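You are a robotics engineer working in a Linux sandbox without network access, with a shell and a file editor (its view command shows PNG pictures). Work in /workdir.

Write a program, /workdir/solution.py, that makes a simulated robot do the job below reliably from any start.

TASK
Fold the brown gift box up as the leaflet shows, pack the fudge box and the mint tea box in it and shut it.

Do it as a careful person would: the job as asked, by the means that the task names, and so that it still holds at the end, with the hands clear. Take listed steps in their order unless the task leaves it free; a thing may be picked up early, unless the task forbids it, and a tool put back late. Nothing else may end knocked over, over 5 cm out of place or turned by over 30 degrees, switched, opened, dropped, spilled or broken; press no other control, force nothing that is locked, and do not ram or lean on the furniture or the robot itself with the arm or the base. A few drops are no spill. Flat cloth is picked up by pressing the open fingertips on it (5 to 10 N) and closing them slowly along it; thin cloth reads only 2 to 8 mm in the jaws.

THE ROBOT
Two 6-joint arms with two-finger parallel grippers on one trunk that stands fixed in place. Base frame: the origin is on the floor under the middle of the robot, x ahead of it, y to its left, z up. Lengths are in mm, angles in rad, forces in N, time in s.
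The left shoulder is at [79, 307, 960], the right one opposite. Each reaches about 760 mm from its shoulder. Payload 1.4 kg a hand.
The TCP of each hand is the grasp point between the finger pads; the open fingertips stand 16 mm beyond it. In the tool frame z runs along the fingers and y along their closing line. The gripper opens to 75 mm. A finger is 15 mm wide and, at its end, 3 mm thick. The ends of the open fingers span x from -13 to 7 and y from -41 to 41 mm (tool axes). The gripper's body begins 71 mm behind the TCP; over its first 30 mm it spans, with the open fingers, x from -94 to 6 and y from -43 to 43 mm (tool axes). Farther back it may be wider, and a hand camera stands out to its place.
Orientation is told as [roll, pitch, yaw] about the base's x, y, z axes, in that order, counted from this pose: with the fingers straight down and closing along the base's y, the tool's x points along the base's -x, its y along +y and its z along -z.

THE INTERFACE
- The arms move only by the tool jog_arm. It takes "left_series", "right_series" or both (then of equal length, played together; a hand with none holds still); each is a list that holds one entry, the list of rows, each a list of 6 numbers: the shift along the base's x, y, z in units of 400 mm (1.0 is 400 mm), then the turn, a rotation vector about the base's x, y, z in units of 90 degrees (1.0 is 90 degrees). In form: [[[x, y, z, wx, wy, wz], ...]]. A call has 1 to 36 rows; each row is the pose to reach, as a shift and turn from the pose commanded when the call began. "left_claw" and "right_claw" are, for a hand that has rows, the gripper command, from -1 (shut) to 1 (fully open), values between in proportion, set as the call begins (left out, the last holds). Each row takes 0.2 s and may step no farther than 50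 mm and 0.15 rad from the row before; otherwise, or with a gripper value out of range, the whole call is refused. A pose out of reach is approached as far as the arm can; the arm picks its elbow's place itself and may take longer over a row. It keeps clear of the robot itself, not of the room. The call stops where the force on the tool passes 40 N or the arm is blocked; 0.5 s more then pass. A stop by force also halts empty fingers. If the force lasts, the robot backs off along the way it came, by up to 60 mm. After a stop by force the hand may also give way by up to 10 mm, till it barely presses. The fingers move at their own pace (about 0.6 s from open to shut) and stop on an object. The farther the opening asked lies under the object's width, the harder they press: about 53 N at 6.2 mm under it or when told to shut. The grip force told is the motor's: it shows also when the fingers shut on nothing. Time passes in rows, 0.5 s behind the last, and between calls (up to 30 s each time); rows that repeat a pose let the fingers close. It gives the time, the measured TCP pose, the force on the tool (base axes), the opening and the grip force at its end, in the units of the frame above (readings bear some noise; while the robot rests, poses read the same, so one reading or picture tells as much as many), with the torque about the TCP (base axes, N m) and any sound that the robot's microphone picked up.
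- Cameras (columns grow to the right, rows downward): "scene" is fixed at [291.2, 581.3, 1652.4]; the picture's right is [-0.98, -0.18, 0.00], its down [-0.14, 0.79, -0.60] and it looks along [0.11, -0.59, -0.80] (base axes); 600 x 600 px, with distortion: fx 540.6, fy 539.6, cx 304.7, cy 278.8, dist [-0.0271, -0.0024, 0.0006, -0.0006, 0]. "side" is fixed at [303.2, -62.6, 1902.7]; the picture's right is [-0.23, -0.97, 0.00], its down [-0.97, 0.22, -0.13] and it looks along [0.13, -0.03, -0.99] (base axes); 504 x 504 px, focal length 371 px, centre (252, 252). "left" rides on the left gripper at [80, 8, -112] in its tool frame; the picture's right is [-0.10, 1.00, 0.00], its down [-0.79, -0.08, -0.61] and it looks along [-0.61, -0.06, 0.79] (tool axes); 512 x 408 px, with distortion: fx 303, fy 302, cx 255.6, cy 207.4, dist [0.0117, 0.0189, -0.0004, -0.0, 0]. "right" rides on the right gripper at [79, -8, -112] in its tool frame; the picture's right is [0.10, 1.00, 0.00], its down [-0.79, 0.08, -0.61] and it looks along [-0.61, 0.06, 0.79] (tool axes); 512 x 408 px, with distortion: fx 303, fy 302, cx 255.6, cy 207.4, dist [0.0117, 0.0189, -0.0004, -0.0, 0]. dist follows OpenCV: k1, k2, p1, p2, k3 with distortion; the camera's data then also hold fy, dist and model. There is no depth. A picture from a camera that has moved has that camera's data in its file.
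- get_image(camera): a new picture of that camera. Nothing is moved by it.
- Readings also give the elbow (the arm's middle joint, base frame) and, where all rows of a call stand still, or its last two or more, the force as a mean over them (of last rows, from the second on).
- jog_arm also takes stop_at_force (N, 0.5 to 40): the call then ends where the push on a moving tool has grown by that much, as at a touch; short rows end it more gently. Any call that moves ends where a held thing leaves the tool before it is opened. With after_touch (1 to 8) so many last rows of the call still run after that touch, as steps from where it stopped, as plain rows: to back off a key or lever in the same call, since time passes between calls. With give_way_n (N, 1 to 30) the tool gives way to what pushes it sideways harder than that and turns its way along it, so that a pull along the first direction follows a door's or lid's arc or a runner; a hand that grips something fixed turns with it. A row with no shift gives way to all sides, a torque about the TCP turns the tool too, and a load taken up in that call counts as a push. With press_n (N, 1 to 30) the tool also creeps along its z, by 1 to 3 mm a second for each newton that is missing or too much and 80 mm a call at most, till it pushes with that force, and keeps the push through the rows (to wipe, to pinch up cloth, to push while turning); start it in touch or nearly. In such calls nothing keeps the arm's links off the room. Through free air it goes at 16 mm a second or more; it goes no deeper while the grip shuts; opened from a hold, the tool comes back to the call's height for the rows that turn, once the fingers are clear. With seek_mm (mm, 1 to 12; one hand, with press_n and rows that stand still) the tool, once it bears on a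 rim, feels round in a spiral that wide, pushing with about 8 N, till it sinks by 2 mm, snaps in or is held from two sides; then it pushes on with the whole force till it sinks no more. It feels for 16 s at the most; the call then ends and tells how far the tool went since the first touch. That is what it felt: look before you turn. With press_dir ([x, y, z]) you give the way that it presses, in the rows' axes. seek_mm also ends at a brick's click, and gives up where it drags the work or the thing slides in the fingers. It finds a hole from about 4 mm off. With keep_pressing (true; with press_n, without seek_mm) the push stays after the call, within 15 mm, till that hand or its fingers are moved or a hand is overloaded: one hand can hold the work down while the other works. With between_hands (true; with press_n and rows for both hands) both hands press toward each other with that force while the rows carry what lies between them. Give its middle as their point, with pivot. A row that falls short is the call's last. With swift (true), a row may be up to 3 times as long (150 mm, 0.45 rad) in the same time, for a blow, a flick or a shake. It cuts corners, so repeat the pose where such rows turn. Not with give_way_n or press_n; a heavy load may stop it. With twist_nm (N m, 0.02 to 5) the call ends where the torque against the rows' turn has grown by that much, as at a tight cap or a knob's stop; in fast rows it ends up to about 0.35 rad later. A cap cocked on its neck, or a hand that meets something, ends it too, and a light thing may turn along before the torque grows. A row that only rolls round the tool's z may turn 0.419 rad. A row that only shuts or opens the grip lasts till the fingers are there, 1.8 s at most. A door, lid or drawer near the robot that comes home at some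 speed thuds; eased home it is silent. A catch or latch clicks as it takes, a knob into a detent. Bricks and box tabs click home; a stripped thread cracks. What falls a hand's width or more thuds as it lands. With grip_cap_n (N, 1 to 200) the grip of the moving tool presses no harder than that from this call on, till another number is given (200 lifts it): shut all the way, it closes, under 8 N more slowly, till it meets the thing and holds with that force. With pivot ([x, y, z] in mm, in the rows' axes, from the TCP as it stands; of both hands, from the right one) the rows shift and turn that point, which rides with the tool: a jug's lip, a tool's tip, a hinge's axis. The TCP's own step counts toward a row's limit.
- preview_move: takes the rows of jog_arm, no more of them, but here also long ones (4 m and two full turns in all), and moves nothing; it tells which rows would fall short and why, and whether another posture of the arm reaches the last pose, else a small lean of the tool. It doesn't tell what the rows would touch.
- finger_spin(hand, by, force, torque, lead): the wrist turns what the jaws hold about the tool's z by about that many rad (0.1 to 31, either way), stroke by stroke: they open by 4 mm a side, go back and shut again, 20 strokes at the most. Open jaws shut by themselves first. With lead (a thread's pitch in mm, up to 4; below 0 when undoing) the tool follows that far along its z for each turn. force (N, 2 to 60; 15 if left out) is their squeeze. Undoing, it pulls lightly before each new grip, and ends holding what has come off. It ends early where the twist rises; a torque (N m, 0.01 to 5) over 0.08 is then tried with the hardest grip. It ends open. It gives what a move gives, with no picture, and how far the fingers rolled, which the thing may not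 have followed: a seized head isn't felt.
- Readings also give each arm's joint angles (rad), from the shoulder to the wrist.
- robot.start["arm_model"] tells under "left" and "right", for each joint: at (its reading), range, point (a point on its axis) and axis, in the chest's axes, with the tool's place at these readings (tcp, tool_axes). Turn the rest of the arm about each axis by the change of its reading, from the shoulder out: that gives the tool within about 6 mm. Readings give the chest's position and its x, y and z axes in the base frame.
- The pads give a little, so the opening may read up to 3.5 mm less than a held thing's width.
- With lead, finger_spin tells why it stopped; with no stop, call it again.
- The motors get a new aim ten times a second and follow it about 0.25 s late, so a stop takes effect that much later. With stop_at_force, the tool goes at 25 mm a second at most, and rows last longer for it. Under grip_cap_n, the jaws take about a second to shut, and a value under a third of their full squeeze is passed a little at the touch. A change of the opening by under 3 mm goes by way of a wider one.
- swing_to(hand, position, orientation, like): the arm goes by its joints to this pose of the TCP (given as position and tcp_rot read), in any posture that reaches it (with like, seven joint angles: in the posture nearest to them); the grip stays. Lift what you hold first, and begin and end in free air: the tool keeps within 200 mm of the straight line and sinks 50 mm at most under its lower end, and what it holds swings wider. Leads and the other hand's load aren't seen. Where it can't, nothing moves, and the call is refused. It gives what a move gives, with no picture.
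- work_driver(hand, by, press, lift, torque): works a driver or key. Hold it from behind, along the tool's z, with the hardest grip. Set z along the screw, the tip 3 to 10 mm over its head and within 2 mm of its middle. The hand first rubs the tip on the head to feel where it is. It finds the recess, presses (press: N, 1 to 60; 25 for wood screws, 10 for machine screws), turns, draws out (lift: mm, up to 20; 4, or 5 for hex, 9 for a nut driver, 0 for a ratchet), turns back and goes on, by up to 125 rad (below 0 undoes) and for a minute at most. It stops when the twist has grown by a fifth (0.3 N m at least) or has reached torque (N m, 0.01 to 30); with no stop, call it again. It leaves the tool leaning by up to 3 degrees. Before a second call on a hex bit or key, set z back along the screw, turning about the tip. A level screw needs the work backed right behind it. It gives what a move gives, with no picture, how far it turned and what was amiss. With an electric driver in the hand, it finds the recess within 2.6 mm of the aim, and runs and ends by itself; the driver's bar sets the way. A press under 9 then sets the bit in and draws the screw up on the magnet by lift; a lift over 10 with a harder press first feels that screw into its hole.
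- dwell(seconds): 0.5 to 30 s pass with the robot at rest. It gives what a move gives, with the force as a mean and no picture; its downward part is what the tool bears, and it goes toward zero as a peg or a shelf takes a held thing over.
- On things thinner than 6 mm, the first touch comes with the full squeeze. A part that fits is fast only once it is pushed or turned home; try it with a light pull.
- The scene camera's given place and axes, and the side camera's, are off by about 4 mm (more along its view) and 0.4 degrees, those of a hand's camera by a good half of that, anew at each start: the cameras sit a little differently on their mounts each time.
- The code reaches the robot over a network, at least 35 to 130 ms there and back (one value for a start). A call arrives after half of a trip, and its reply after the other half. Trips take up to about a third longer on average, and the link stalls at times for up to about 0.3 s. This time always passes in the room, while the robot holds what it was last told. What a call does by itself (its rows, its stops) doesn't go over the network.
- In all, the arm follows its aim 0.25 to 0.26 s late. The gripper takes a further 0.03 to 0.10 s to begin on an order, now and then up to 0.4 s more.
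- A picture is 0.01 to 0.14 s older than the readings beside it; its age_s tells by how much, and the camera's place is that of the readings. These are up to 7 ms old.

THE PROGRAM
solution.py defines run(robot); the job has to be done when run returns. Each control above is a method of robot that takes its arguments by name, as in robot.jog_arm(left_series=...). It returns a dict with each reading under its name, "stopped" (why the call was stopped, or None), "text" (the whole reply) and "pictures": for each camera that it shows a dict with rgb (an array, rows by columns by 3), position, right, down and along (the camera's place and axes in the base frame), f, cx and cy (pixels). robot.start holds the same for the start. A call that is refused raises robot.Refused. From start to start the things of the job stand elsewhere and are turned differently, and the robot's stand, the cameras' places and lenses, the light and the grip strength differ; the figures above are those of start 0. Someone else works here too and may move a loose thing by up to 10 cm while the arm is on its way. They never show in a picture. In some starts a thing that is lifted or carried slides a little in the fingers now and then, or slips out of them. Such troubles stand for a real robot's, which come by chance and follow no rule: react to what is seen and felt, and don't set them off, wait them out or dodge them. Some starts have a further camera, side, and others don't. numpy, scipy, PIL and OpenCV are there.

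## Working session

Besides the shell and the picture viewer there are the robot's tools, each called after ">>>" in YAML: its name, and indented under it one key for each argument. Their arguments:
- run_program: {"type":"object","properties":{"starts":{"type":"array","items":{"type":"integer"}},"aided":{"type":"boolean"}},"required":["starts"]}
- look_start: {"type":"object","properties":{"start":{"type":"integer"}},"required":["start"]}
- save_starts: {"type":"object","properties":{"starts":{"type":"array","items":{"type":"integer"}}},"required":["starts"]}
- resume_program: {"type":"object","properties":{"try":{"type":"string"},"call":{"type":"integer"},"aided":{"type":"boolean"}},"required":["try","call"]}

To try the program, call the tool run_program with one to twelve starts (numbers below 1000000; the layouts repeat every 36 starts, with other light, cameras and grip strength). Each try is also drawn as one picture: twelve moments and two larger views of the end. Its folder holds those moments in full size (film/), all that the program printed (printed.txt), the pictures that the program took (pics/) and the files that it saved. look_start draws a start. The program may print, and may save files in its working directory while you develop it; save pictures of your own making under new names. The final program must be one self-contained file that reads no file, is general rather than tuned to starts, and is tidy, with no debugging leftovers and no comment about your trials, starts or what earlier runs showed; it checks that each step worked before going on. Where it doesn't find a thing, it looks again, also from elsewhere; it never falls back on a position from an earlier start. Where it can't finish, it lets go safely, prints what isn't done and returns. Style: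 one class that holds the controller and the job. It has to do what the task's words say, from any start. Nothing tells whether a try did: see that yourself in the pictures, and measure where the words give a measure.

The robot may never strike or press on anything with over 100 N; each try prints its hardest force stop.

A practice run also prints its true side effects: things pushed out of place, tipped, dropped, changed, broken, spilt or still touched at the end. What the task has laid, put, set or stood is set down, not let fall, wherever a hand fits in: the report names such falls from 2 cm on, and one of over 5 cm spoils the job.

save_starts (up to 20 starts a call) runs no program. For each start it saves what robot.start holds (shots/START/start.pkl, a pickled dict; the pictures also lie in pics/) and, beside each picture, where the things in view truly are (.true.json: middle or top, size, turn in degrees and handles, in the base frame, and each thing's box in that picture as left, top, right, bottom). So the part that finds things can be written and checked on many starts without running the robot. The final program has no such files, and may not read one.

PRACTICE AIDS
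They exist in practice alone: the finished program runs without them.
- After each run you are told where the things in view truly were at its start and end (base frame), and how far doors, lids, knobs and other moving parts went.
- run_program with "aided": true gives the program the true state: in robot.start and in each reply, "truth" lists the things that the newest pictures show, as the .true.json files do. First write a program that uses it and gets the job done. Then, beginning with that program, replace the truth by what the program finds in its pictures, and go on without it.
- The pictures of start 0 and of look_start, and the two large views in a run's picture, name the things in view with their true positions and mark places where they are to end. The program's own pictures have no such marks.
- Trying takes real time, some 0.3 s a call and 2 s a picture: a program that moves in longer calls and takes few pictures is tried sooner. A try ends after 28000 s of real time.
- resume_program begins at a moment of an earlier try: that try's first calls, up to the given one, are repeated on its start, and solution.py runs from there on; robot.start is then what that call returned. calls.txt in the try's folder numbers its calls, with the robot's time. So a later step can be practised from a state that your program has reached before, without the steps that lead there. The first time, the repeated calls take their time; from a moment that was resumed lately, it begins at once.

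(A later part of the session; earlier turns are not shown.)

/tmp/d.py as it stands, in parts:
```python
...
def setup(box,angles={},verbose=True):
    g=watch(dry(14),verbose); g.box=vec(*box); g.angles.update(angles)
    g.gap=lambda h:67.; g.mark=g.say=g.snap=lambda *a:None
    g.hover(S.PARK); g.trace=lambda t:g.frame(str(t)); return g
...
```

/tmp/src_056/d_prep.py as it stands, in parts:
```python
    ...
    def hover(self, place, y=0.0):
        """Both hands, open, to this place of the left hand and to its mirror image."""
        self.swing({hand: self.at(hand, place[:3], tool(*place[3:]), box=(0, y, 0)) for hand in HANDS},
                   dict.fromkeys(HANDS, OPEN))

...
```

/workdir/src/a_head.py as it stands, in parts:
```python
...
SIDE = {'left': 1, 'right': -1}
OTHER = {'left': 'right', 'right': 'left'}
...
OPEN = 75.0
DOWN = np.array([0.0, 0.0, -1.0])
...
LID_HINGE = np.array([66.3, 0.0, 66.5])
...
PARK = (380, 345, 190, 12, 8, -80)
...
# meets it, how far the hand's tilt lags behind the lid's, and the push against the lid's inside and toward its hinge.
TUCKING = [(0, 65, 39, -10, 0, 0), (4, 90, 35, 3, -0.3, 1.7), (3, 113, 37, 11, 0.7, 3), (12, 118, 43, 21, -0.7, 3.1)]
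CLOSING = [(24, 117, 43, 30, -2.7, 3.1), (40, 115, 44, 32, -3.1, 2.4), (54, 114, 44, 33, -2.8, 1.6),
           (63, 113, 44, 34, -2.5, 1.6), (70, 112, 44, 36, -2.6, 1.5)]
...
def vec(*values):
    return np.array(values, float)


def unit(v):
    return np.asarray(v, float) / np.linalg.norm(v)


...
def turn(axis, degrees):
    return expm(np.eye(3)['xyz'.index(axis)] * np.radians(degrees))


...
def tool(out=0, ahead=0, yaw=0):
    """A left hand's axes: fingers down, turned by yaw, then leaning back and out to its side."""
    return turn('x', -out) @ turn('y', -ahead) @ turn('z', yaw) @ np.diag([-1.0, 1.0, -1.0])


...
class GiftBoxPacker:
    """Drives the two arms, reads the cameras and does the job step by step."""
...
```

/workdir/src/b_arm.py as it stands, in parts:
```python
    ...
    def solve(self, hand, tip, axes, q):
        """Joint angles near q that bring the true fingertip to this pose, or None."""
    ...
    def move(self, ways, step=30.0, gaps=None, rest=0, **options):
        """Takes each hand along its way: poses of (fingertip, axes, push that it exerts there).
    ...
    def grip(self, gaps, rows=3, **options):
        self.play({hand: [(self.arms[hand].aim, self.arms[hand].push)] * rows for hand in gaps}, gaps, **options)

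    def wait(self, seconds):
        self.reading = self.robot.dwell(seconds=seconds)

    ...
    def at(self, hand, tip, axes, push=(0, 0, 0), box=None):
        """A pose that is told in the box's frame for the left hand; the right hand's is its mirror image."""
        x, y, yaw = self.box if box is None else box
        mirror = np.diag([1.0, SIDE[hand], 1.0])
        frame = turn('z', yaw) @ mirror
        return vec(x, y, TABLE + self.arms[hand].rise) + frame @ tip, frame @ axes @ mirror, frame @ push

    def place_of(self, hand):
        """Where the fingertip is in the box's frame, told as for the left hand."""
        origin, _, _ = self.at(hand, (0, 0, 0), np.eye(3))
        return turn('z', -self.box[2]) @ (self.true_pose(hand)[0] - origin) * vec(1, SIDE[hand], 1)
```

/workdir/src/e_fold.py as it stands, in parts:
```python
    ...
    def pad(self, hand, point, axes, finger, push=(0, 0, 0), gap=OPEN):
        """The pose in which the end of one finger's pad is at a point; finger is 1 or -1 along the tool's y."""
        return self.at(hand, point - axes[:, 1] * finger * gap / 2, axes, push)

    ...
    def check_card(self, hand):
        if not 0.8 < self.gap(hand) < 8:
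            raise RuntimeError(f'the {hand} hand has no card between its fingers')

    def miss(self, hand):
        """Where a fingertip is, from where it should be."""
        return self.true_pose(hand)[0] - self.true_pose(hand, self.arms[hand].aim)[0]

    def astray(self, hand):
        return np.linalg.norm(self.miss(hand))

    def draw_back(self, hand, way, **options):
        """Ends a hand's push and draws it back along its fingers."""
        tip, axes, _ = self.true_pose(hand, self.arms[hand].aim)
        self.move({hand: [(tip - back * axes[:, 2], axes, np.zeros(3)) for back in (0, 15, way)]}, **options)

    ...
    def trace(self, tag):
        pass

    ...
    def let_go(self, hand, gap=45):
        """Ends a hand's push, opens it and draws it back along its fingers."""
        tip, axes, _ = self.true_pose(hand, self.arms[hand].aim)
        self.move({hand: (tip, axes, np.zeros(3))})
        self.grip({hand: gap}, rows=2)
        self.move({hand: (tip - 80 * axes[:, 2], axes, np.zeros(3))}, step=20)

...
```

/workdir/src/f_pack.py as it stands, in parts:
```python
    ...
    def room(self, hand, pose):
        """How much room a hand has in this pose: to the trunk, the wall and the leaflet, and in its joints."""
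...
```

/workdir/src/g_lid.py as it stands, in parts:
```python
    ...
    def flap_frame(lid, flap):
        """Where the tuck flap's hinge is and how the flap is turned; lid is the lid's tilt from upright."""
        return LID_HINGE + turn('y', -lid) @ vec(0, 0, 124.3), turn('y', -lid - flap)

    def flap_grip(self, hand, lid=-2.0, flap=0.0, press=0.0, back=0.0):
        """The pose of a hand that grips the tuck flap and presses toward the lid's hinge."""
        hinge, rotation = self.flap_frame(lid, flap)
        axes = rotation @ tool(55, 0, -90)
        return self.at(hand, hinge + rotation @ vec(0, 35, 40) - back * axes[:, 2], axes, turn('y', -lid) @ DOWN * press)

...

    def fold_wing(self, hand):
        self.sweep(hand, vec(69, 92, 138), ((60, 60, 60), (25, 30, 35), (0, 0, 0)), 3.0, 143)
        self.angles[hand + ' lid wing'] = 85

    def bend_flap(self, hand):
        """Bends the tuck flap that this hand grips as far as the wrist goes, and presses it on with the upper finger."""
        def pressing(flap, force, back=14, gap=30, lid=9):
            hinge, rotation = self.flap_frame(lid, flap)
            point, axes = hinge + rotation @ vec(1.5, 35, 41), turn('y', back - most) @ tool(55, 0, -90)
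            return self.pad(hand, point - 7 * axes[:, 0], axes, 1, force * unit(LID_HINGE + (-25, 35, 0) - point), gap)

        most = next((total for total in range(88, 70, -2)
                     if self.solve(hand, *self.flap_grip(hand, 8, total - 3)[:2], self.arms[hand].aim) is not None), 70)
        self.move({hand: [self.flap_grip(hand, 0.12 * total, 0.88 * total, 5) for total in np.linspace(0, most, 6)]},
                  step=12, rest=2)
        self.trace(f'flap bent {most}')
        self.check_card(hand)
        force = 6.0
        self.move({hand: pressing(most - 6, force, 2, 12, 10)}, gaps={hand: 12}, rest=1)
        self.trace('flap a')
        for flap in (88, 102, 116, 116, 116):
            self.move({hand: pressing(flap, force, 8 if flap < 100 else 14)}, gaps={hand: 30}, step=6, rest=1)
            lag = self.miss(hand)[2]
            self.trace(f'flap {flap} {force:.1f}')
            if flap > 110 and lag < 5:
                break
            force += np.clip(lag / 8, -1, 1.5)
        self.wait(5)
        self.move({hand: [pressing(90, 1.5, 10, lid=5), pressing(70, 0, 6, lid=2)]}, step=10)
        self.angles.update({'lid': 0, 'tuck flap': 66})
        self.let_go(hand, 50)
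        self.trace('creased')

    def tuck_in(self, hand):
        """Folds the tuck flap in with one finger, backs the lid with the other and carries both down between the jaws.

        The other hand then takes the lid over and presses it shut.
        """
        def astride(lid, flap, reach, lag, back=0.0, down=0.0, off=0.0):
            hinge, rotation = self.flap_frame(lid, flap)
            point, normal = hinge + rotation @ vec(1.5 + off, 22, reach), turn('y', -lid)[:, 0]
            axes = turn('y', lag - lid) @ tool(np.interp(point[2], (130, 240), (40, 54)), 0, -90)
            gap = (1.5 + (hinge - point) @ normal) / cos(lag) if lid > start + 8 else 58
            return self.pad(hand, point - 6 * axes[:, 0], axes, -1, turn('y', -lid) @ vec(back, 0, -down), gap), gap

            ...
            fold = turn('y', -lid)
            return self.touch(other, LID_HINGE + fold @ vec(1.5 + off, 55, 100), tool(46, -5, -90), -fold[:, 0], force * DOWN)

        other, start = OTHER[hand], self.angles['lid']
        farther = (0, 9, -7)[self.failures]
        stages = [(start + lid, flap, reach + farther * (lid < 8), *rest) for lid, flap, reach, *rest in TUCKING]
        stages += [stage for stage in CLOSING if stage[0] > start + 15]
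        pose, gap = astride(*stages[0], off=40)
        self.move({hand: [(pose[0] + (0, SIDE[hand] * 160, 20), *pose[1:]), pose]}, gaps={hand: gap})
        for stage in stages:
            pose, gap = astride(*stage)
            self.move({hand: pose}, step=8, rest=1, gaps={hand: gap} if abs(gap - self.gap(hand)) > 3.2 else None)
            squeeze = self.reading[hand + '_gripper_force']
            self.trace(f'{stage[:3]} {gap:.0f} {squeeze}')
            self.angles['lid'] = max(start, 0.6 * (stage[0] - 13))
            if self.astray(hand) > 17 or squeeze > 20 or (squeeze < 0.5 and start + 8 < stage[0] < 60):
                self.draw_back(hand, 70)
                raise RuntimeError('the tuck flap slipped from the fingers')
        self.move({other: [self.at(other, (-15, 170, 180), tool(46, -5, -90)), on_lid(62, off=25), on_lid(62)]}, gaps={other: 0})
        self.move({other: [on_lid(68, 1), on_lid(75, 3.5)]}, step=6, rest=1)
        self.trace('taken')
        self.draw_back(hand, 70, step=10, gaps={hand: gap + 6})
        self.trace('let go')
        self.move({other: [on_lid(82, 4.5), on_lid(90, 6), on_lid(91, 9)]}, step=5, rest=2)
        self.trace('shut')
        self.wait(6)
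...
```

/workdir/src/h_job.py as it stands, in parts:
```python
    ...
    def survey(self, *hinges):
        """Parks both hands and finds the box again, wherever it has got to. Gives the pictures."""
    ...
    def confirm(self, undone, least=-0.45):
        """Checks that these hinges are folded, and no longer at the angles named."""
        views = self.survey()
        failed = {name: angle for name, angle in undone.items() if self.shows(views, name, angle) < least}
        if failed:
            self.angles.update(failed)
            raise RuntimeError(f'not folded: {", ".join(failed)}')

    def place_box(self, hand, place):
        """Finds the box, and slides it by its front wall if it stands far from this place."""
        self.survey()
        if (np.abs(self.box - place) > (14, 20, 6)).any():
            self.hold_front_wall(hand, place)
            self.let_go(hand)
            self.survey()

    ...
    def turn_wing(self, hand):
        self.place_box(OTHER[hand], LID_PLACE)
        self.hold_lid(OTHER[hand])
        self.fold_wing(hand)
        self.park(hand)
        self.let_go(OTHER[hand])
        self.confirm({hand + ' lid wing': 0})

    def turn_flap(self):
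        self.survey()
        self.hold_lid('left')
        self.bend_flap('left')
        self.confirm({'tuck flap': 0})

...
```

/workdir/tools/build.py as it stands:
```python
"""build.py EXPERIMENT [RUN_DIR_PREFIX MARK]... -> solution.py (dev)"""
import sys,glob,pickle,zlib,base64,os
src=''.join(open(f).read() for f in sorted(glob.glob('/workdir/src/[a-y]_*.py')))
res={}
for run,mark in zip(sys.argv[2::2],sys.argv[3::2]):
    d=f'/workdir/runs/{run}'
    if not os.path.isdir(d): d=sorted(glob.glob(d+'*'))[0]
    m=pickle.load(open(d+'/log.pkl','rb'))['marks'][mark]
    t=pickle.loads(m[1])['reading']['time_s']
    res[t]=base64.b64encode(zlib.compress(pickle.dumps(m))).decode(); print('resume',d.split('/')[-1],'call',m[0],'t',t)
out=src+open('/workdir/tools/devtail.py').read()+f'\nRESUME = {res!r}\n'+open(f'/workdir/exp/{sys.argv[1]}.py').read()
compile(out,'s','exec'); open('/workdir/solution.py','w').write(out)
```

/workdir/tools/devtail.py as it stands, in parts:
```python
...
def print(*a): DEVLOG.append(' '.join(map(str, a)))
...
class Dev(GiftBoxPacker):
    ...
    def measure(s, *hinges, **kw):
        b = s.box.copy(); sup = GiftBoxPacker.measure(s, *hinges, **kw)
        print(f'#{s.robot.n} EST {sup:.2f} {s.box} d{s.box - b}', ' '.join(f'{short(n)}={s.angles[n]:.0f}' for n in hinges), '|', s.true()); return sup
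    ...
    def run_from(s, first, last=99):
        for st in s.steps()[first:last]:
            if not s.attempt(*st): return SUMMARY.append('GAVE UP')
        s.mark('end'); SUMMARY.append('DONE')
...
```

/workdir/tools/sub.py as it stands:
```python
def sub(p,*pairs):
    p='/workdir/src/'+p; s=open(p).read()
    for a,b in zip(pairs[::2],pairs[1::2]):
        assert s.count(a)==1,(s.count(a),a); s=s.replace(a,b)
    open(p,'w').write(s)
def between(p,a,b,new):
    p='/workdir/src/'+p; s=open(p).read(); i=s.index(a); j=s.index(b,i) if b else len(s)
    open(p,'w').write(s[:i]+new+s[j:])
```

View /workdir/v/a.png

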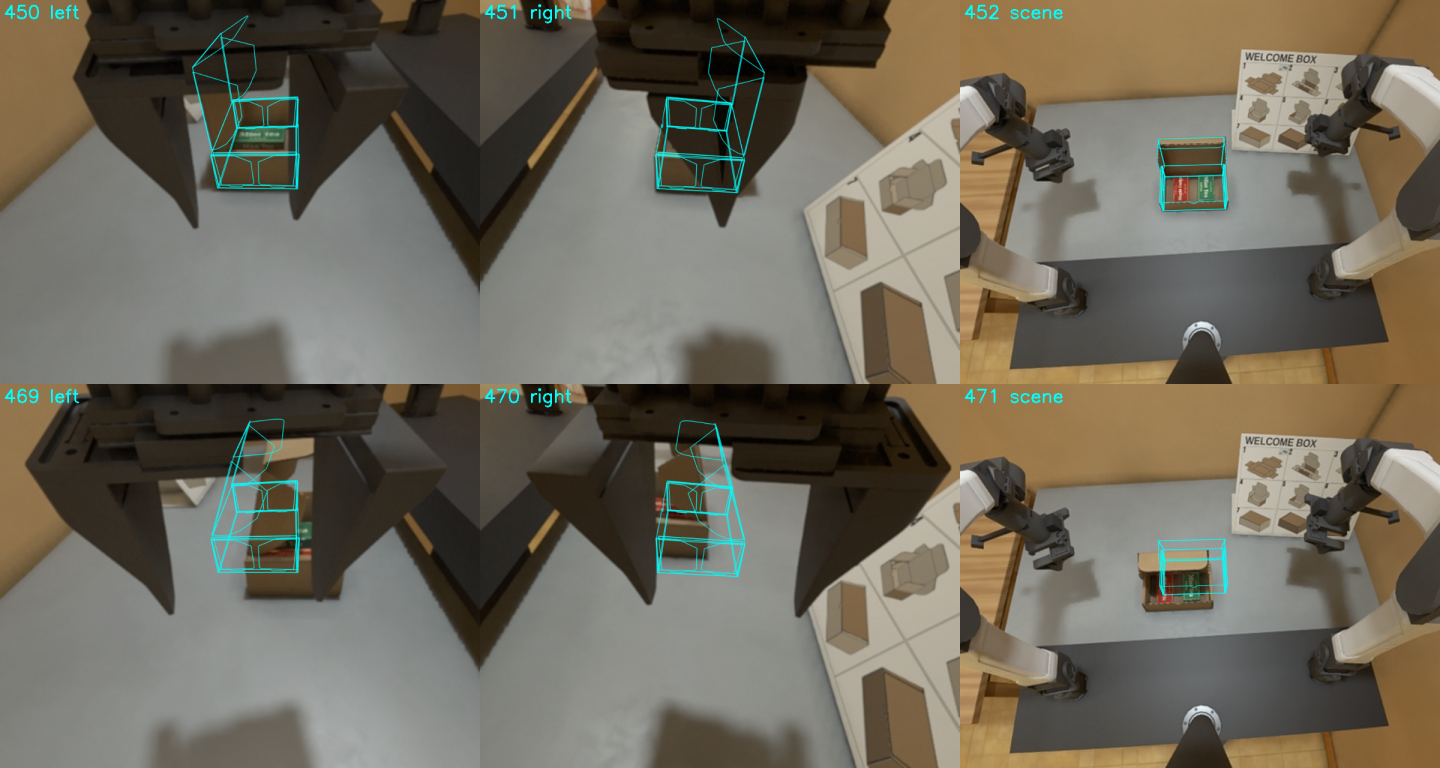

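```bash
cd /workdir && cp -r src /tmp/src_067 && python3 - <<'E'
import sys; sys.path.insert(0,'tools')
from sub import *
between('g_lid.py', "    def flap_grip(", "    def fold_wing(", '''    def flap_grip(self, hand, lid, flap, press=0.0, back=0.0):
        """The pose of a hand that grips the tuck flap and presses toward the lid's hinge."""
        hinge, rotation = self.flap_frame(lid, flap)
        axes = rotation @ tool(55, 0, -90)
        return self.at(hand, hinge + rotation @ vec(0, 35, 40) - back * axes[:, 2], axes, turn('y', -lid) @ DOWN * press)

    def hold_lid(self, hand, press):
        """Grips the upright lid by its tuck flap and presses the box down through it."""
        angles = self.angles['lid'] - 2, self.angles['tuck flap']
        self.move({hand: [self.at(hand, (20, 190, 240), tool(45, 20, -90)), self.flap_grip(hand, *angles, back=75)]},
                  gaps={hand: 60})
        self.move({hand: self.flap_grip(hand, *angles)}, step=15)
        self.grip({hand: 0}, rows=4)
        self.check_card(hand)
        self.move({hand: self.flap_grip(hand, *angles, press)})
        self.trace('lid held')

''')
between('g_lid.py', "    def bend_flap(", "    def tuck_in(", '''    def bend_flap(self, hand):
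        """Bends the tuck flap that this hand grips as far as the wrist goes, and presses it on with the upper finger."""
        def pressing(lid, flap, force, gap=26):
            hinge, rotation = self.flap_frame(lid, flap)
            point, axes = hinge + rotation @ vec(1.5, 35, 35), turn('y', -most) @ tool(55, 0, -90)
            return self.pad(hand, point - 7 * axes[:, 0], axes, 1, force * unit(LID_HINGE + (-25, 35, 0) - point), gap)

        most = next((total for total in range(88, 70, -2)
                     if self.solve(hand, *self.flap_grip(hand, 8, total - 3)[:2], self.arms[hand].aim) is not None), 70)
        way = np.linspace((self.angles['lid'], self.angles['tuck flap']), (0.12 * most, 0.88 * most), 6)
        self.move({hand: [self.flap_grip(hand, *angles, 5) for angles in way]}, step=12, rest=2)
        self.trace(f'flap bent {most}')
        self.check_card(hand)
        self.move({hand: pressing(10, most - 4, 5, 10)}, gaps={hand: 10}, rest=1)
        self.move({hand: pressing(9, 90, 6)}, gaps={hand: 26}, rest=1)
        self.trace('flap b')
        for force in np.arange(6, 9.6, 0.5):
            self.move({hand: pressing(7, 102, force)}, step=5, rest=1)
            self.trace(f'flap {force:.1f}')
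            if self.miss(hand)[2] < 2:
                break
        self.wait(5)
        self.move({hand: [pressing(4, 85, 4), pressing(2, 62, 0)]}, step=10)
        self.angles.update({'lid': 0, 'tuck flap': 65})
        self.let_go(hand, 50)
        self.trace('creased')

''')
sub('g_lid.py', '''        self.move({hand: [(pose[0] + (0, SIDE[hand] * 160, 20), *pose[1:]), pose]}, gaps={hand: gap})
        for stage in stages:
            pose, gap = astride(*stage)
''', '''        way = [(pose[0] + (0, SIDE[hand] * 160, 20), *pose[1:]), pose]
        self.move({hand: way}, gaps={hand: gap})
        for stage in stages:
            pose, gap = astride(*stage)
            way.append((*pose[:2], np.zeros(3)))
''', '''            self.angles['lid'] = max(start, 0.6 * (stage[0] - 13))
''', '', '''                self.draw_back(hand, 70)
''', '''                self.move({hand: way[::-1]}, step=12, gaps={hand: OPEN})
                self.angles['lid'] = max(start, 0.5 * (stage[0] - 13))
''')
sub('a_head.py', "CLOSING = [(24, 117, 43, 30, -2.7, 3.1), (40, 115, 44, 32, -3.1, 2.4), (54, 114, 44, 33, -2.8, 1.6),",
 "CLOSING = [(24, 117, 43, 30, -2.7, 5), (40, 115, 44, 32, -3.1, 4.2), (54, 114, 44, 33, -2.8, 2.6),",
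 "(12, 118, 43, 21, -0.7, 3.1)", "(12, 118, 43, 21, -0.7, 3.5)", "(0, 65, 39, -10, 0, 0), (4, 90, 35, 3, -0.3, 1.7), (3, 113, 37, 11, 0.7, 3)", "(0, 65, 37, -10, 0, 0), (4, 90, 34, 3, -0.3, 1.7), (3, 113, 36, 11, 0.7, 3)")
sub('h_job.py', "self.hold_lid(OTHER[hand])", "self.hold_lid(OTHER[hand], 11)", '''        self.survey()
        self.hold_lid('left')
        self.bend_flap('left')
        self.confirm({'tuck flap': 0})
''', '''        self.survey()
        self.hold_lid('left', 3)
        self.bend_flap('left')
        self.survey()
        self.measure_lid()
        if self.angles['tuck flap'] < 30:
            raise RuntimeError('the tuck flap springs back')
''', '''            self.survey()
        self.tuck_in('left')
''', '''            self.survey()
        self.measure_lid()
        self.tuck_in('left')
''', '''    def place_box(''', '''    def measure_lid(self):
        """Measures the angles of the lid and of its tuck flap from above both sides."""
        self.hover((self.box[0] + 20, 170, 320, 25, 0, -90), self.box[1])
        self.measure('lid', 'tuck flap')
        self.hover(PARK, self.box[1])

    def place_box(''')
E
cat > exp/lid.py <<'E'
def experiment(g):
    Dev.only = 'lid$|tuck|back wall'; Dev.fine = 0
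    g.angles.update({'lid': 0, 'tuck flap': 0})
    g.let_go('left')
    g.turn_flap()
    def fake(s, hand):
        if s.place_of(hand)[2] < 120 and not fake.done: fake.done = 1; return 99
        return GiftBoxPacker.astray(s, hand)
    fake.done = 0; Dev.astray = fake
    g.run_from(17)
E
python3 tools/build.py lid 047_start14 wings; cat /tmp/d3.py; python3 /tmp/d3.py lid 047_start14 wings 2>&1 | tail -20
```

```text
resume 047_start14 call 421 t 707.9
import sys; sys.path.insert(0,'/tmp')
from d import *
S.Dev=types.SimpleNamespace()
def restore(run,mark,verbose=True):
    st=pickle.loads(pickle.load(open(rundir(run)+'/log.pkl','rb'))['marks'][mark][1])
    g=dry(14); rd=g.reading; g.__dict__.update(st); g.reading={**rd,**g.reading}; g=watch(g,verbose)
    g.mark=g.say=g.snap=lambda *a:None; g.trace=lambda t:g.frame(str(t)); g.renew_command=lambda:None
    return g
if __name__=='__main__':
    g=restore(sys.argv[2],sys.argv[3])
    T={'fudge box':vec(209,333,-4),'mint tea box':vec(247,-374,-35)}
    g.find_item=lambda n:g.items.update({n:T[n]}); g.look=lambda n:None; g.fit_item=lambda n,v,c,x,s:(x,1.); g.check_grip=lambda *a:None
    g.robot.truth={n:dict(centre=0,yaw=0,tilt=0) for n in T}
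    def li(h,n): g.move({h: g.at(h, (-10, 25, 135), tool(5, 10, -90))}); return np.zeros((2,3))
    g.look_inside=li
    go(g,sys.argv[1])
    if len(sys.argv)>4: render(views=((-70,20),),w=320,cols=4)
call 1 let_go<experiment : l.f+/tufl, l.f-/tufl
Traceback (most recent call last):
  File "/tmp/d.py", line 9, in go
    try: S.experiment(g)
         ~~~~~~~~~~~~^^^
  File "<string>", line 5, in experiment
  File "sol", line 1587, in turn_flap
  File "sol", line 1423, in survey
  File "sol", line 700, in look_at_table
AttributeError: 'NoneType' object has no attribute 'name'

frames 0 secs 5.6000000000000005
```

>>> resume_program:
  try: "047_start14"
  call: 421
  aided: true

```text
start 14: the program ran to its end; ended at 748 s after 31 calls; force stops 0; side effects: none; picture: runs/068_start14/film.png
truly, at the start (base frame, mm): brown gift box middle [305.0, -44.0, 741.0], turned -75.0 degrees; fudge box middle [209.0, 333.0, 750.0], turned -4.0 degrees; brown gift box inside top [309.0, -43.0, 743.0], turned -75.0 degrees; mint tea box middle [247.0, -374.0, 750.0], turned 145.0 degrees; brown gift box left outer wall middle [268.0, 87.0, 741.0], turned to 0.0 degrees (shut 90.0, open 0.0); brown gift box left back ear middle [362.0, 105.0, 741.0], turned to 0.0 degrees (shut 90.0, open 0.0); brown gift box left wall top middle [259.0, 122.0, 741.0], turned to 0.0 degrees (shut 90.0, open 0.0); brown gift box left inner wall middle [249.0, 156.0, 741.0], turned to 0.0 degrees (shut 90.0, open 0.0); brown gift box back wall middle [398.0, -18.0, 741.0], turned to -0.0 degrees (shut 90.0, open 0.0); brown gift box left front ear middle [179.0, 55.0, 741.0], turned to -0.0 degrees (shut 90.0, open 0.0); brown gift box left lid wing middle [459.0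, 119.0, 741.0], turned to 0.0 degrees (shut 90.0, open 0.0); brown gift box right front ear middle [247.0, -193.0, 741.0], turned to -0.0 degrees (shut 90.0, open 0.0); brown gift box right outer wall middle [341.0, -175.0, 741.0], turned to 0.0 degrees (shut 90.0, open 0.0); brown gift box right wall top middle [351.0, -210.0, 741.0], turned to 0.0 degrees (shut 90.0, open 0.0); brown gift box front wall middle [212.0, -70.0, 741.0], turned to 0.0 degrees (shut 90.0, open 0.0); brown gift box lid middle [489.0, 7.0, 741.0], turned to -0.0 degrees (shut 90.0, open 0.0)
truly, at the end (base frame, mm): brown gift box middle [397.0, 0.0, 741.0], turned -92.0 degrees; fudge box middle [405.0, 43.0, 753.0], turned -2.0 degrees; brown gift box inside top [401.0, -1.0, 743.0], turned -92.0 degrees; mint tea box middle [407.0, -39.0, 753.0], turned 177.0 degrees; box leaflet middle [629.0, -363.0, 873.0], turned -96.0 degrees; brown gift box right lid wing middle [437.0, -94.0, 870.0], turned to 90.0 degrees (shut 90.0, open 0.0); brown gift box left lid wing middle [443.0, 92.0, 870.0], turned to 86.6 degrees (shut 90.0, open 0.0); brown gift box left wall top middle [399.0, 100.0, 807.0], turned to 81.5 degrees (shut 90.0, open 0.0); brown gift box right wall top middle [394.0, -101.0, 807.0], turned to 79.2 degrees (shut 90.0, open 0.0); brown gift box left outer wall middle [399.0, 103.0, 774.0], turned to 89.6 degrees (shut 90.0, open 0.0); brown gift box right outer wall middle [394.0, -104.0, 774.0], turned to 89.7 degrees (shut 90.0, open 0.0); brown gift box left inner wall middle [399.0, 96.0, 775.0], turned to 97.8 degrees (shut 90.0, open 0.0); brown gift box right inner wall middle [394.0, -97.0, 776.0], turned to 100.0 degrees (shut 90.0, open 0.0); brown gift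 box tuck flap middle [438.0, -2.0, 942.0], turned to 68.6 degrees (shut 90.0, open 0.0); brown gift box lid middle [464.0, -2.0, 869.0], turned to 1.3 degrees (shut 90.0, open 0.0); brown gift box front wall middle [333.0, 1.0, 774.0], turned to 90.1 degrees (shut 90.0, open 0.0)
truly, parts that move: brown gift box left outer wall turns from 90 (shut) to 0 (open) degrees: 0 at the start, 0 to 89.6 on the way, 89.6 at the end; brown gift box left back ear turns from 90 (shut) to 0 (open) degrees: 0 at the start, 0 to 0 on the way, 0 at the end; brown gift box left wall top turns from 90 (shut) to 0 (open) degrees: 0 at the start, 0 to 81.6 on the way, 81.5 at the end; brown gift box left inner wall turns from 90 (shut) to 0 (open) degrees: 0 at the start, 0 to 97.8 on the way, 97.8 at the end; brown gift box back wall turns from 90 (shut) to 0 (open) degrees: -0 at the start, -0 to 87.7 on the way, 87.7 at the end; brown gift box left front ear turns from 90 (shut) to 0 (open) degrees: -0 at the start, -0 to -0 on the way, -0 at the end; brown gift box left lid wing turns from 90 (shut) to 0 (open) degrees: 0 at the start, 0 to 86.7 on the way, 86.6 at the end; brown gift box right front ear turns from 90 (shut) to 0 (open) degrees: -0 at the start, -0 to -0 on the way, -0 at the end
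DIED RuntimeError('the left arm cannot reach [ 416.  173. 1059.]')
```

```bash
cd /workdir && cut -c1-150 runs/068_start14/dev.txt | sed 's/\[ */[/g; s/  */ /g' | head -14; cat /tmp/d.py | head -30; cat > /tmp/l1.py <<'E'
import sys; sys.path.insert(0,'/tmp')
from d import *
g=dry(14)
for z in (240,260,280,300,320):
  for out in (20,30,40,50):
    r=[]
    for ahead in (0,12):
      m=[]
      for h in S.HANDS:
        for x,y in ((400,0),(370,50),(430,-50)):
            m.append(g.room(h,g.at(h,(x,170,z),tool(out,ahead,-90),box=(0,y,0))))
      r.append(min(m))
    print(z,out,np.round(r))
E
python3 /tmp/l1.py
```

```text
#429 EST 0.44 [399.6 0.7 -1.7] d[1.6 -0.3 -0.3] | bawa=88 box[396, -4, 741]-1/0
#433 lid held L[72 35 227] e[0 0 -3] a0 F[-3 0 1] g2.0 | bawa=88 box[397, -2, 742]-1/0
#434 flap bent 80 L[8 36 198] e[2 1 2] a0 F[0 2 6] g2.0 | bawa=88 li=13 tufl=69 box[396, 0, 741]-2/0
#436 flap b L[10 35 184] e[5 4 10] a3 F[-2 2 8] g26.5 | bawa=88 li=11 tufl=77 box[396, 0, 741]-2/0
#437 flap 6.0 L[16 35 177] e[7 4 9] a3 F[-1 0 7] g26.5 | bawa=88 li=8 tufl=100 box[396, 0, 741]-2/0
#438 flap 6.5 L[12 36 171] e[3 5 3] a2 F[0 0 5] g26.5 | bawa=88 li=11 tufl=110 box[396, 0, 741]-2/0
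#439 flap 7.0 L[12 35 169] e[3 4 1] a1 F[-2 2 7] g26.5 | bawa=88 li=12 tufl=115 box[396, 0, 741]-2/0
 #441 NOTE ['stopped in row 4 (left hand): the held thing left the tool; the commanded pose is now the measured one']
#445 creased L[-26 100 187] e[-4 4 -16] a3 F[1 -1 -2] g49.7 | bawa=88 tufl=69 box[397, 0, 741]-2/0
#452 EST 0.52 [396. 3.3 -1.8] d[-3.6 2.6 -0.1] | bawa=88 tufl=69 box[397, 0, 741]-2/0
~^^
 File "solution.py", line 1439, in measure_lid
 self.hover((self.box[0] + 20, 170, 320, 25, 0, -90), self.box[1])
 ~~~~~~~~~~^^^^^^^^^^^^^^^^^^^^^^^^^^^^^^^^^^^^^^^^^^^^^^^^^^^^^^^
import sys; sys.path.insert(0,'/workdir/tools')
from chk import *
def setup(box,angles={},verbose=True):
    g=watch(dry(14),verbose); g.box=vec(*box); g.angles.update(angles)
    g.gap=lambda h:67.; g.mark=g.say=g.snap=lambda *a:None
    g.hover(S.PARK); g.trace=lambda t:g.frame(str(t)); return g
def go(g,name):
    exec(open(f'/workdir/exp/{name}.py').read(),S.__dict__)
    try: S.experiment(g)
    except Exception as e: import traceback; print(traceback.format_exc()[-500:])
    print('frames',len(FRAMES),'secs',g.robot.rows*.2)
if __name__=='__main__':
    g=setup((353,30,23),{'front wall':20,'back wall':14}); go(g,sys.argv[1])Traceback (most recent call last):
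  File "/tmp/l1.py", line 11, in <module>
    m.append(g.room(h,g.at(h,(x,170,z),tool(out,ahead,-90),box=(0,y,0))))
             ~~~~~~^^^^^^^^^^^^^^^^^^^^^^^^^^^^^^^^^^^^^^^^^^^^^^^^^^^^^
  File "sol", line 1162, in room
TypeError: 'NoneType' object is not subscriptable
```

```bash
cd /workdir && sed -i 's/^g=dry(14)/g=dry(14); g.leaflet=vec(900,0,0); g.table=(0,0,-2000,0)/' /tmp/l1.py && python3 /tmp/l1.py
```

```text
240 20 [ 2. 37.]
240 30 [ 3. 41.]
240 40 [ 3. 44.]
240 50 [-1. 45.]
260 20 [-9. 28.]
260 30 [-6. 32.]
260 40 [-7. 35.]
260 50 [-inf  36.]
280 20 [-inf  19.]
280 30 [-inf  23.]
280 40 [-inf  26.]
280 50 [-inf  27.]
300 20 [-inf   9.]
300 30 [-inf  13.]
300 40 [-inf  16.]
300 50 [-inf  18.]
320 20 [-inf  -2.]
320 30 [-inf   3.]
320 40 [-inf   6.]
320 50 [-inf   9.]
```

```bash
cd /workdir && sed -i 's/self.hover((self.box\[0\] + 20, 170, 320, 25, 0, -90), self.box\[1\])/self.hover((self.box[0] + 30, 170, 300, 30, 22, -90), self.box[1])/' src/h_job.py && python3 tools/build.py lid 047_start14 wings
```

```text
resume 047_start14 call 421 t 707.9
```

>>> resume_program:
  try: "047_start14"
  call: 421
  aided: true

```text
start 14: the program ran to its end; ended at 845 s after 94 calls; force stops 0; side effects: none; picture: runs/069_start14/film.png
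truly, at the start (base frame, mm): brown gift box middle [305.0, -44.0, 741.0], turned -75.0 degrees; fudge box middle [209.0, 333.0, 750.0], turned -4.0 degrees; brown gift box inside top [309.0, -43.0, 743.0], turned -75.0 degrees; mint tea box middle [247.0, -374.0, 750.0], turned 145.0 degrees; brown gift box left outer wall middle [268.0, 87.0, 741.0], turned to 0.0 degrees (shut 90.0, open 0.0); brown gift box left back ear middle [362.0, 105.0, 741.0], turned to 0.0 degrees (shut 90.0, open 0.0); brown gift box left wall top middle [259.0, 122.0, 741.0], turned to 0.0 degrees (shut 90.0, open 0.0); brown gift box left inner wall middle [249.0, 156.0, 741.0], turned to 0.0 degrees (shut 90.0, open 0.0); brown gift box back wall middle [398.0, -18.0, 741.0], turned to -0.0 degrees (shut 90.0, open 0.0); brown gift box left front ear middle [179.0, 55.0, 741.0], turned to -0.0 degrees (shut 90.0, open 0.0); brown gift box left lid wing middle [459.0, 119.0, 741.0], turned to 0.0 degrees (shut 90.0, open 0.0); brown gift box right front ear middle [247.0, -193.0, 741.0], turned to -0.0 degrees (shut 90.0, open 0.0); brown gift box right outer wall middle [341.0, -175.0, 741.0], turned to 0.0 degrees (shut 90.0, open 0.0); brown gift box right wall top middle [351.0, -210.0, 741.0], turned to 0.0 degrees (shut 90.0, open 0.0); brown gift box front wall middle [212.0, -70.0, 741.0], turned to 0.0 degrees (shut 90.0, open 0.0); brown gift box lid middle [489.0, 7.0, 741.0], turned to -0.0 degrees (shut 90.0, open 0.0)
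truly, at the end (base frame, mm): brown gift box middle [402.0, 3.0, 741.0], turned -97.0 degrees; box leaflet middle [629.0, -363.0, 873.0], turned -96.0 degrees; brown gift box right wall top middle [390.0, -97.0, 807.0], turned to 78.8 degrees (shut 90.0, open 0.0); brown gift box left wall top middle [415.0, 102.0, 807.0], turned to 81.1 degrees (shut 90.0, open 0.0); brown gift box right outer wall middle [389.0, -100.0, 774.0], turned to 89.7 degrees (shut 90.0, open 0.0); brown gift box left outer wall middle [415.0, 106.0, 774.0], turned to 89.6 degrees (shut 90.0, open 0.0); brown gift box right inner wall middle [390.0, -93.0, 776.0], turned to 100.4 degrees (shut 90.0, open 0.0); brown gift box left inner wall middle [414.0, 98.0, 776.0], turned to 98.2 degrees (shut 90.0, open 0.0); brown gift box right lid wing middle [391.0, -88.0, 780.0], turned to 89.9 degrees (shut 90.0, open 0.0); brown gift box lid middle [403.0, 3.0, 804.0], turned to 90.9 degrees (shut 90.0, open 0.0); brown gift box front wall middle [337.0, 11.0, 774.0], turned to 86.6 degrees (shut 90.0, open 0.0); brown gift box tuck flap middle [341.0, 11.0, 773.0], turned to 88.6 degrees (shut 90.0, open 0.0); brown gift box back wall middle [465.0, -5.0, 774.0], turned to 91.2 degrees (shut 90.0, open 0.0)
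truly, parts that move: brown gift box left outer wall turns from 90 (shut) to 0 (open) degrees: 0 at the start, 0 to 89.6 on the way, 89.6 at the end; brown gift box left back ear turns from 90 (shut) to 0 (open) degrees: 0 at the start, 0 to 89.6 on the way, 89.6 at the end; brown gift box left wall top turns from 90 (shut) to 0 (open) degrees: 0 at the start, 0 to 81.6 on the way, 81.1 at the end; brown gift box left inner wall turns from 90 (shut) to 0 (open) degrees: 0 at the start, 0 to 98.2 on the way, 98.2 at the end; brown gift box back wall turns from 90 (shut) to 0 (open) degrees: -0 at the start, -0 to 91.2 on the way, 91.2 at the end; brown gift box left front ear turns from 90 (shut) to 0 (open) degrees: -0 at the start, -0 to 89.6 on the way, 89.6 at the end; brown gift box left lid wing turns from 90 (shut) to 0 (open) degrees: 0 at the start, 0 to 89.1 on the way, 89.1 at the end; brown gift box right front ear turns from 90 (shut) to 0 (open) degrees: -0 at the start, -0 to 89.6 on the way, 89.6 at the end
[17 #478 tuck_in<shut_lid: the tuck flap slipped from the fingers] DONE
```

```bash
cd /workdir && cut -c1-150 runs/069_start14/dev.txt | sed 's/\[ */[/g; s/  */ /g'
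```

```text
#429 EST 0.53 [399.3 1. -1.6] d[1.4 0. -0.2] | bawa=88 box[396, -4, 741]-1/0
#433 lid held L[72 35 227] e[0 0 -3] a1 F[-1 -2 0] g2.0 | bawa=88 box[396, -2, 742]-1/0
#434 flap bent 80 L[7 35 198] e[1 0 2] a0 F[0 2 6] g2.0 | bawa=88 li=14 tufl=69 box[396, -2, 741]-2/0
#436 flap b L[9 34 184] e[5 3 11] a3 F[-3 2 8] g26.5 | bawa=88 li=12 tufl=76 box[396, -2, 741]-2/0
#437 flap 6.0 L[16 35 177] e[7 4 9] a3 F[-1 0 7] g26.5 | bawa=88 li=8 tufl=97 box[396, -2, 741]-2/0
#438 flap 6.5 L[11 34 172] e[1 3 4] a1 F[0 0 7] g26.5 | bawa=88 li=12 tufl=109 box[396, -2, 741]-2/0
#439 flap 7.0 L[12 35 168] e[2 4 -1] a1 F[-1 1 6] g26.5 | bawa=88 li=12 tufl=117 box[396, -2, 741]-2/0
 #441 NOTE ['stopped in row 4 (left hand): the held thing left the tool; the commanded pose is now the measured one']
#445 creased L[-27 100 187] e[-5 4 -16] a3 F[1 -1 -2] g49.5 | bawa=88 tufl=69 box[396, -2, 741]-2/0
#452 EST 0.54 [395.7 1.4 -2.2] d[-3.7 0.4 -0.6] | bawa=88 tufl=69 box[396, -2, 741]-2/0
#457 EST 0.58 [397.7 1.7 -1.9] d[2.1 0.3 0.3] li=2 tufl=66 | bawa=88 tufl=69 box[396, -2, 741]-2/0
== 17 call 458 t=756 bawa=88 tufl=69 box[396, -2, 741]-2/0
 shut the lid f[404, 42, 753]-2/0 m[406, -41, 753]177/0
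#463 EST 0.57 [398.7 1.3 -2.3] d[1. -0.4 -0.3] | bawa=88 tufl=69 box[396, -2, 741]-2/0
#468 EST 0.60 [397.4 1.4 -1.8] d[-1.3 0.1 0.4] li=2 tufl=65 | bawa=88 tufl=69 box[396, -2, 741]-2/0
#471 (np.float64(2.1470055976891085), 65, 37) 58 0.0 L[56 17 220] e[1 -1 3] a1 F[3 -1 2] g57.9 | bawa=88 li=3 tufl=71 box[396, -2, 741]-2/0
#472 (np.float64(6.147005597689109), 90, 34) 58 0.3 L[47 19 196] e[-1 1 2] a0 F[-3 2 2] g57.9 | bawa=88 li=6 tufl=95 box[396, -2, 741]-2/0
#473 (np.float64(5.147005597689109), 113, 36) 58 0.6 L[50 18 173] e[-2 0 -3] a0 F[-5 1 1] g58.0 | bawa=88 tufl=120 box[396, -2, 741]-2/0
#474 (np.float64(14.147005597689109), 118, 43) 43 1.8 L[32 18 159] e[7 1 -2] a1 F[3 0 4] g43.1 | bawa=88 li=10 tufl=130 box[396, -2, 741]-2/0
#475 (24, 117, 43) 47 2.3 L[21 19 146] e[10 2 -3] a2 F[4 0 5] g44.9 | bawa=91 li=9 tufl=136 box[391, -2, 741]-2/0
#476 (40, 115, 44) 50 2.4 L[0 20 131] e[10 3 2] a2 F[3 0 5] g49.9 | bawa=91 li=14 tufl=130 box[379, 0, 741]-2/0
#477 (54, 114, 44) 50 2.4 L[-13 20 119] e[10 3 9] a2 F[-1 3 8] g49.9 | bawa=91 li=28 tufl=130 box[379, 0, 741]-2/0
#478 FAIL tuck_in<shut_lid L[67 181 271] e[1 3 -4] a1 F[-4 0 -2] g74.8 R[-12 346 183] e[-6 0 -7] a2 F[0 0 1] g74.9 | bawa=91 li=10 tufl=61 box[40
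Trouble in the step "shut the lid": the tuck flap slipped from the fingers.
#487 EST 0.35 [404.2 5.3 -6.2] d[6.8 3.9 -4.4] | bawa=91 li=10 tufl=61 box[403, 1, 741]-6/0
#492 EST 0.49 [403.5 3.5 -6. ] d[-0.7 -1.9 0.2] li=15 tufl=70 | bawa=91 li=10 tufl=61 box[403, 1, 741]-6/0
#495 (np.float64(15.053544877456499), 65, 46) 58 0.1 L[12 17 214] e[-1 -1 1] a1 F[-1 0 2] g57.8 | bawa=91 li=11 tufl=74 box[403, 1, 741]-6/0
#496 (np.float64(19.0535448774565), 90, 43) 58 0.4 L[6 21 179] e[-5 3 -5] a2 F[-3 1 -1] g58.0 | bawa=91 li=13 tufl=103 box[403, 1, 741]-6/0
#497 (np.float64(18.0535448774565), 113, 45) 58 0.5 L[21 20 159] e[0 3 -5] a1 F[-4 1 0] g58.0 | bawa=91 li=11 tufl=124 box[403, 1, 741]-6/0
#498 (np.float64(27.0535448774565), 118, 43) 43 1.6 L[12 19 150] e[7 1 1] a2 F[1 0 4] g43.2 | bawa=91 li=18 tufl=130 box[403, 1, 741]-6/0
#499 (40, 115, 44) 50 2.4 L[0 20 132] e[10 2 2] a3 F[3 0 5] g49.6 | bawa=91 li=30 tufl=130 box[403, 1, 741]-6/0
#500 (54, 114, 44) 50 2.2 L[-19 19 111] e[4 2 2] a1 F[1 0 6] g49.7 | bawa=91 li=48 tufl=128 box[401, 2, 741]-6/0
#501 (63, 113, 44) 51 2.5 L[-27 19 96] e[1 2 1] a1 F[2 0 3] g49.7 | bawa=91 li=59 tufl=127 box[400, 2, 741]-6/0
#502 (70, 112, 44) 53 2.4 L[-32 20 80] e[-2 3 -3] a1 F[-1 1 4] g53.2 | bawa=91 li=72 tufl=120 box[401, 2, 741]-6/0
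#504 taken L[-33 20 78] e[-3 3 -5] a1 F[0 0 4] g52.7 R[-34 54 96] e[-5 4 -2] a2 F[1 1 4] g0.0 | bawa=91 li=75 tufl=119 box[401, 2, 741]-6/0
#505 let go L[-58 62 129] e[3 -1 2] a1 F[1 -2 -1] g58.4 R[-32 53 96] e[-3 3 -2] a1 F[-1 0 3] g0.0 | bawa=91 li=76 tufl=99 box[402, 3, 741]-7/
#506 shut L[-60 62 128] e[0 -1 0] a0 F[2 -1 -1] g58.4 R[-35 54 71] e[-1 4 0] a1 F[-1 2 14] g0.0 | bawa=91 li=91 tufl=89 box[402, 3, 741]-7/0
#508 off L[-61 63 127] e[0 1 0] a0 F[1 -1 -1] g58.4 R[-33 54 119] e[1 3 -3] a1 F[-1 0 -1] g0.0 | bawa=91 li=91 tufl=89 box[402, 3, 741]-7/0
#515 EST 0.55 [404.5 6.7 -7.3] d[1. 3.2 -1.3] | bawa=91 li=91 tufl=89 box[402, 3, 741]-7/0
#515 SHOWS lid 0.92 true 90.9
== end call 515 t=844 bawa=91 li=91 tufl=89 box[402, 3, 741]-7/0
```

```bash
cd /workdir && python3 - <<'E'
import sys,re; sys.path.insert(0,'tools')
from sub import *
between('a_head.py', "CLOSING = ", "\nCELL", '''CLOSING = [(lid, 118, 43, 21, -2.2, down) for lid, down in ((24, 3.8), (38, 3.3), (52, 2.6), (62, 2.2), (71, 2))]
''')
sub('g_lid.py', "self.trace(f'{stage[:3]} {gap:.0f} {squeeze}')", "self.trace(f'{stage[0]:.0f} {stage[1:3]} {gap:.0f} {squeeze}')")
E
cat > exp/lid.py <<'E'
def experiment(g):
    Dev.only = 'lid|tuck|back wall'; Dev.fine = 0
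    g.angles.update({'lid': 0, 'tuck flap': 0})
    g.let_go('left')
    g.run_from(16)
E
cat > /tmp/l2.py <<'E'
import sys; sys.path.insert(0,'/tmp')
from d import *
A={'front wall':88,'back wall':88,'tuck flap':65}
for h in S.HANDS: A.update({h+' outer wall':90,h+' wall top':80,h+' inner wall':100,h+' front ear':90,h+' back ear':90,h+' lid wing':87})
for box in ((400,0,0),(375,20,6),(380,-20,-8),(420,0,0)):
    print(box); g=setup(box,A); g.failures=0; g.astray=lambda h:0; g.wait=lambda s:0
    class R(dict):
        def __getitem__(s,k): return 2. if 'gripper_force' in k else dict.__getitem__(s,k)
    p=g.play
    def play(*a,**k): p(*a,**k); g.reading=R(g.reading)
    g.play=play; S.GiftBoxPacker.panels
    import chk; chk.panelpts=lambda g,a:{}
    try: g.measure_lid(); g.tuck_in('left')
    except Exception as e: print(e)
E
python3 /tmp/l2.py; python3 tools/build.py lid 047_start14 wings
```

```text
(400, 0, 0)
call 1 hover<setup : joint 7 r4
(375, 20, 6)
call 1 hover<setup : joint 7 r4
call 16 play<draw_back : joint 5 l3
(380, -20, -8)
call 1 hover<setup : joint 7 r4
(420, 0, 0)
call 1 hover<setup : joint 7 r4
resume 047_start14 call 421 t 707.9
```

>>> resume_program:
  try: "047_start14"
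  call: 421
  aided: true

```text
start 14: the program ran to its end; ended at 813 s after 74 calls; force stops 0; side effects: none; picture: runs/070_start14/film.png
truly, at the start (base frame, mm): brown gift box middle [305.0, -44.0, 741.0], turned -75.0 degrees; fudge box middle [209.0, 333.0, 750.0], turned -4.0 degrees; brown gift box inside top [309.0, -43.0, 743.0], turned -75.0 degrees; mint tea box middle [247.0, -374.0, 750.0], turned 145.0 degrees; brown gift box left outer wall middle [268.0, 87.0, 741.0], turned to 0.0 degrees (shut 90.0, open 0.0); brown gift box left back ear middle [362.0, 105.0, 741.0], turned to 0.0 degrees (shut 90.0, open 0.0); brown gift box left wall top middle [259.0, 122.0, 741.0], turned to 0.0 degrees (shut 90.0, open 0.0); brown gift box left inner wall middle [249.0, 156.0, 741.0], turned to 0.0 degrees (shut 90.0, open 0.0); brown gift box back wall middle [398.0, -18.0, 741.0], turned to -0.0 degrees (shut 90.0, open 0.0); brown gift box left front ear middle [179.0, 55.0, 741.0], turned to -0.0 degrees (shut 90.0, open 0.0); brown gift box left lid wing middle [459.0, 119.0, 741.0], turned to 0.0 degrees (shut 90.0, open 0.0); brown gift box right front ear middle [247.0, -193.0, 741.0], turned to -0.0 degrees (shut 90.0, open 0.0); brown gift box right outer wall middle [341.0, -175.0, 741.0], turned to 0.0 degrees (shut 90.0, open 0.0); brown gift box right wall top middle [351.0, -210.0, 741.0], turned to 0.0 degrees (shut 90.0, open 0.0); brown gift box front wall middle [212.0, -70.0, 741.0], turned to 0.0 degrees (shut 90.0, open 0.0); brown gift box lid middle [489.0, 7.0, 741.0], turned to -0.0 degrees (shut 90.0, open 0.0)
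truly, at the end (base frame, mm): box leaflet middle [629.0, -363.0, 873.0], turned -96.0 degrees; brown gift box left wall top middle [401.0, 101.0, 807.0], turned to 81.2 degrees (shut 90.0, open 0.0); brown gift box right wall top middle [386.0, -99.0, 807.0], turned to 79.1 degrees (shut 90.0, open 0.0); brown gift box left outer wall middle [402.0, 104.0, 774.0], turned to 89.6 degrees (shut 90.0, open 0.0); brown gift box right outer wall middle [386.0, -102.0, 774.0], turned to 89.7 degrees (shut 90.0, open 0.0); brown gift box left inner wall middle [401.0, 97.0, 776.0], turned to 98.1 degrees (shut 90.0, open 0.0); brown gift box right inner wall middle [387.0, -95.0, 776.0], turned to 100.2 degrees (shut 90.0, open 0.0); brown gift box right lid wing middle [387.0, -91.0, 780.0], turned to 89.9 degrees (shut 90.0, open 0.0); brown gift box lid middle [394.0, 1.0, 804.0], turned to 90.9 degrees (shut 90.0, open 0.0); brown gift box front wall middle [328.0, 6.0, 774.0], turned to 87.2 degrees (shut 90.0, open 0.0); brown gift box tuck flap middle [333.0, 5.0, 773.0], turned to 88.6 degrees (shut 90.0, open 0.0); brown gift box back wall middle [457.0, -4.0, 774.0], turned to 91.2 degrees (shut 90.0, open 0.0)
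truly, parts that move: brown gift box left outer wall turns from 90 (shut) to 0 (open) degrees: 0 at the start, 0 to 89.6 on the way, 89.6 at the end; brown gift box left back ear turns from 90 (shut) to 0 (open) degrees: 0 at the start, 0 to 89.6 on the way, 89.6 at the end; brown gift box left wall top turns from 90 (shut) to 0 (open) degrees: 0 at the start, 0 to 81.6 on the way, 81.2 at the end; brown gift box left inner wall turns from 90 (shut) to 0 (open) degrees: 0 at the start, 0 to 98.1 on the way, 98.1 at the end; brown gift box back wall turns from 90 (shut) to 0 (open) degrees: -0 at the start, -0 to 91.2 on the way, 91.2 at the end; brown gift box left front ear turns from 90 (shut) to 0 (open) degrees: -0 at the start, -0 to 89.6 on the way, 89.6 at the end; brown gift box left lid wing turns from 90 (shut) to 0 (open) degrees: 0 at the start, 0 to 89.1 on the way, 89.1 at the end; brown gift box right front ear turns from 90 (shut) to 0 (open) degrees: -0 at the start, -0 to 89.6 on the way, 89.6 at the end
DONE
```

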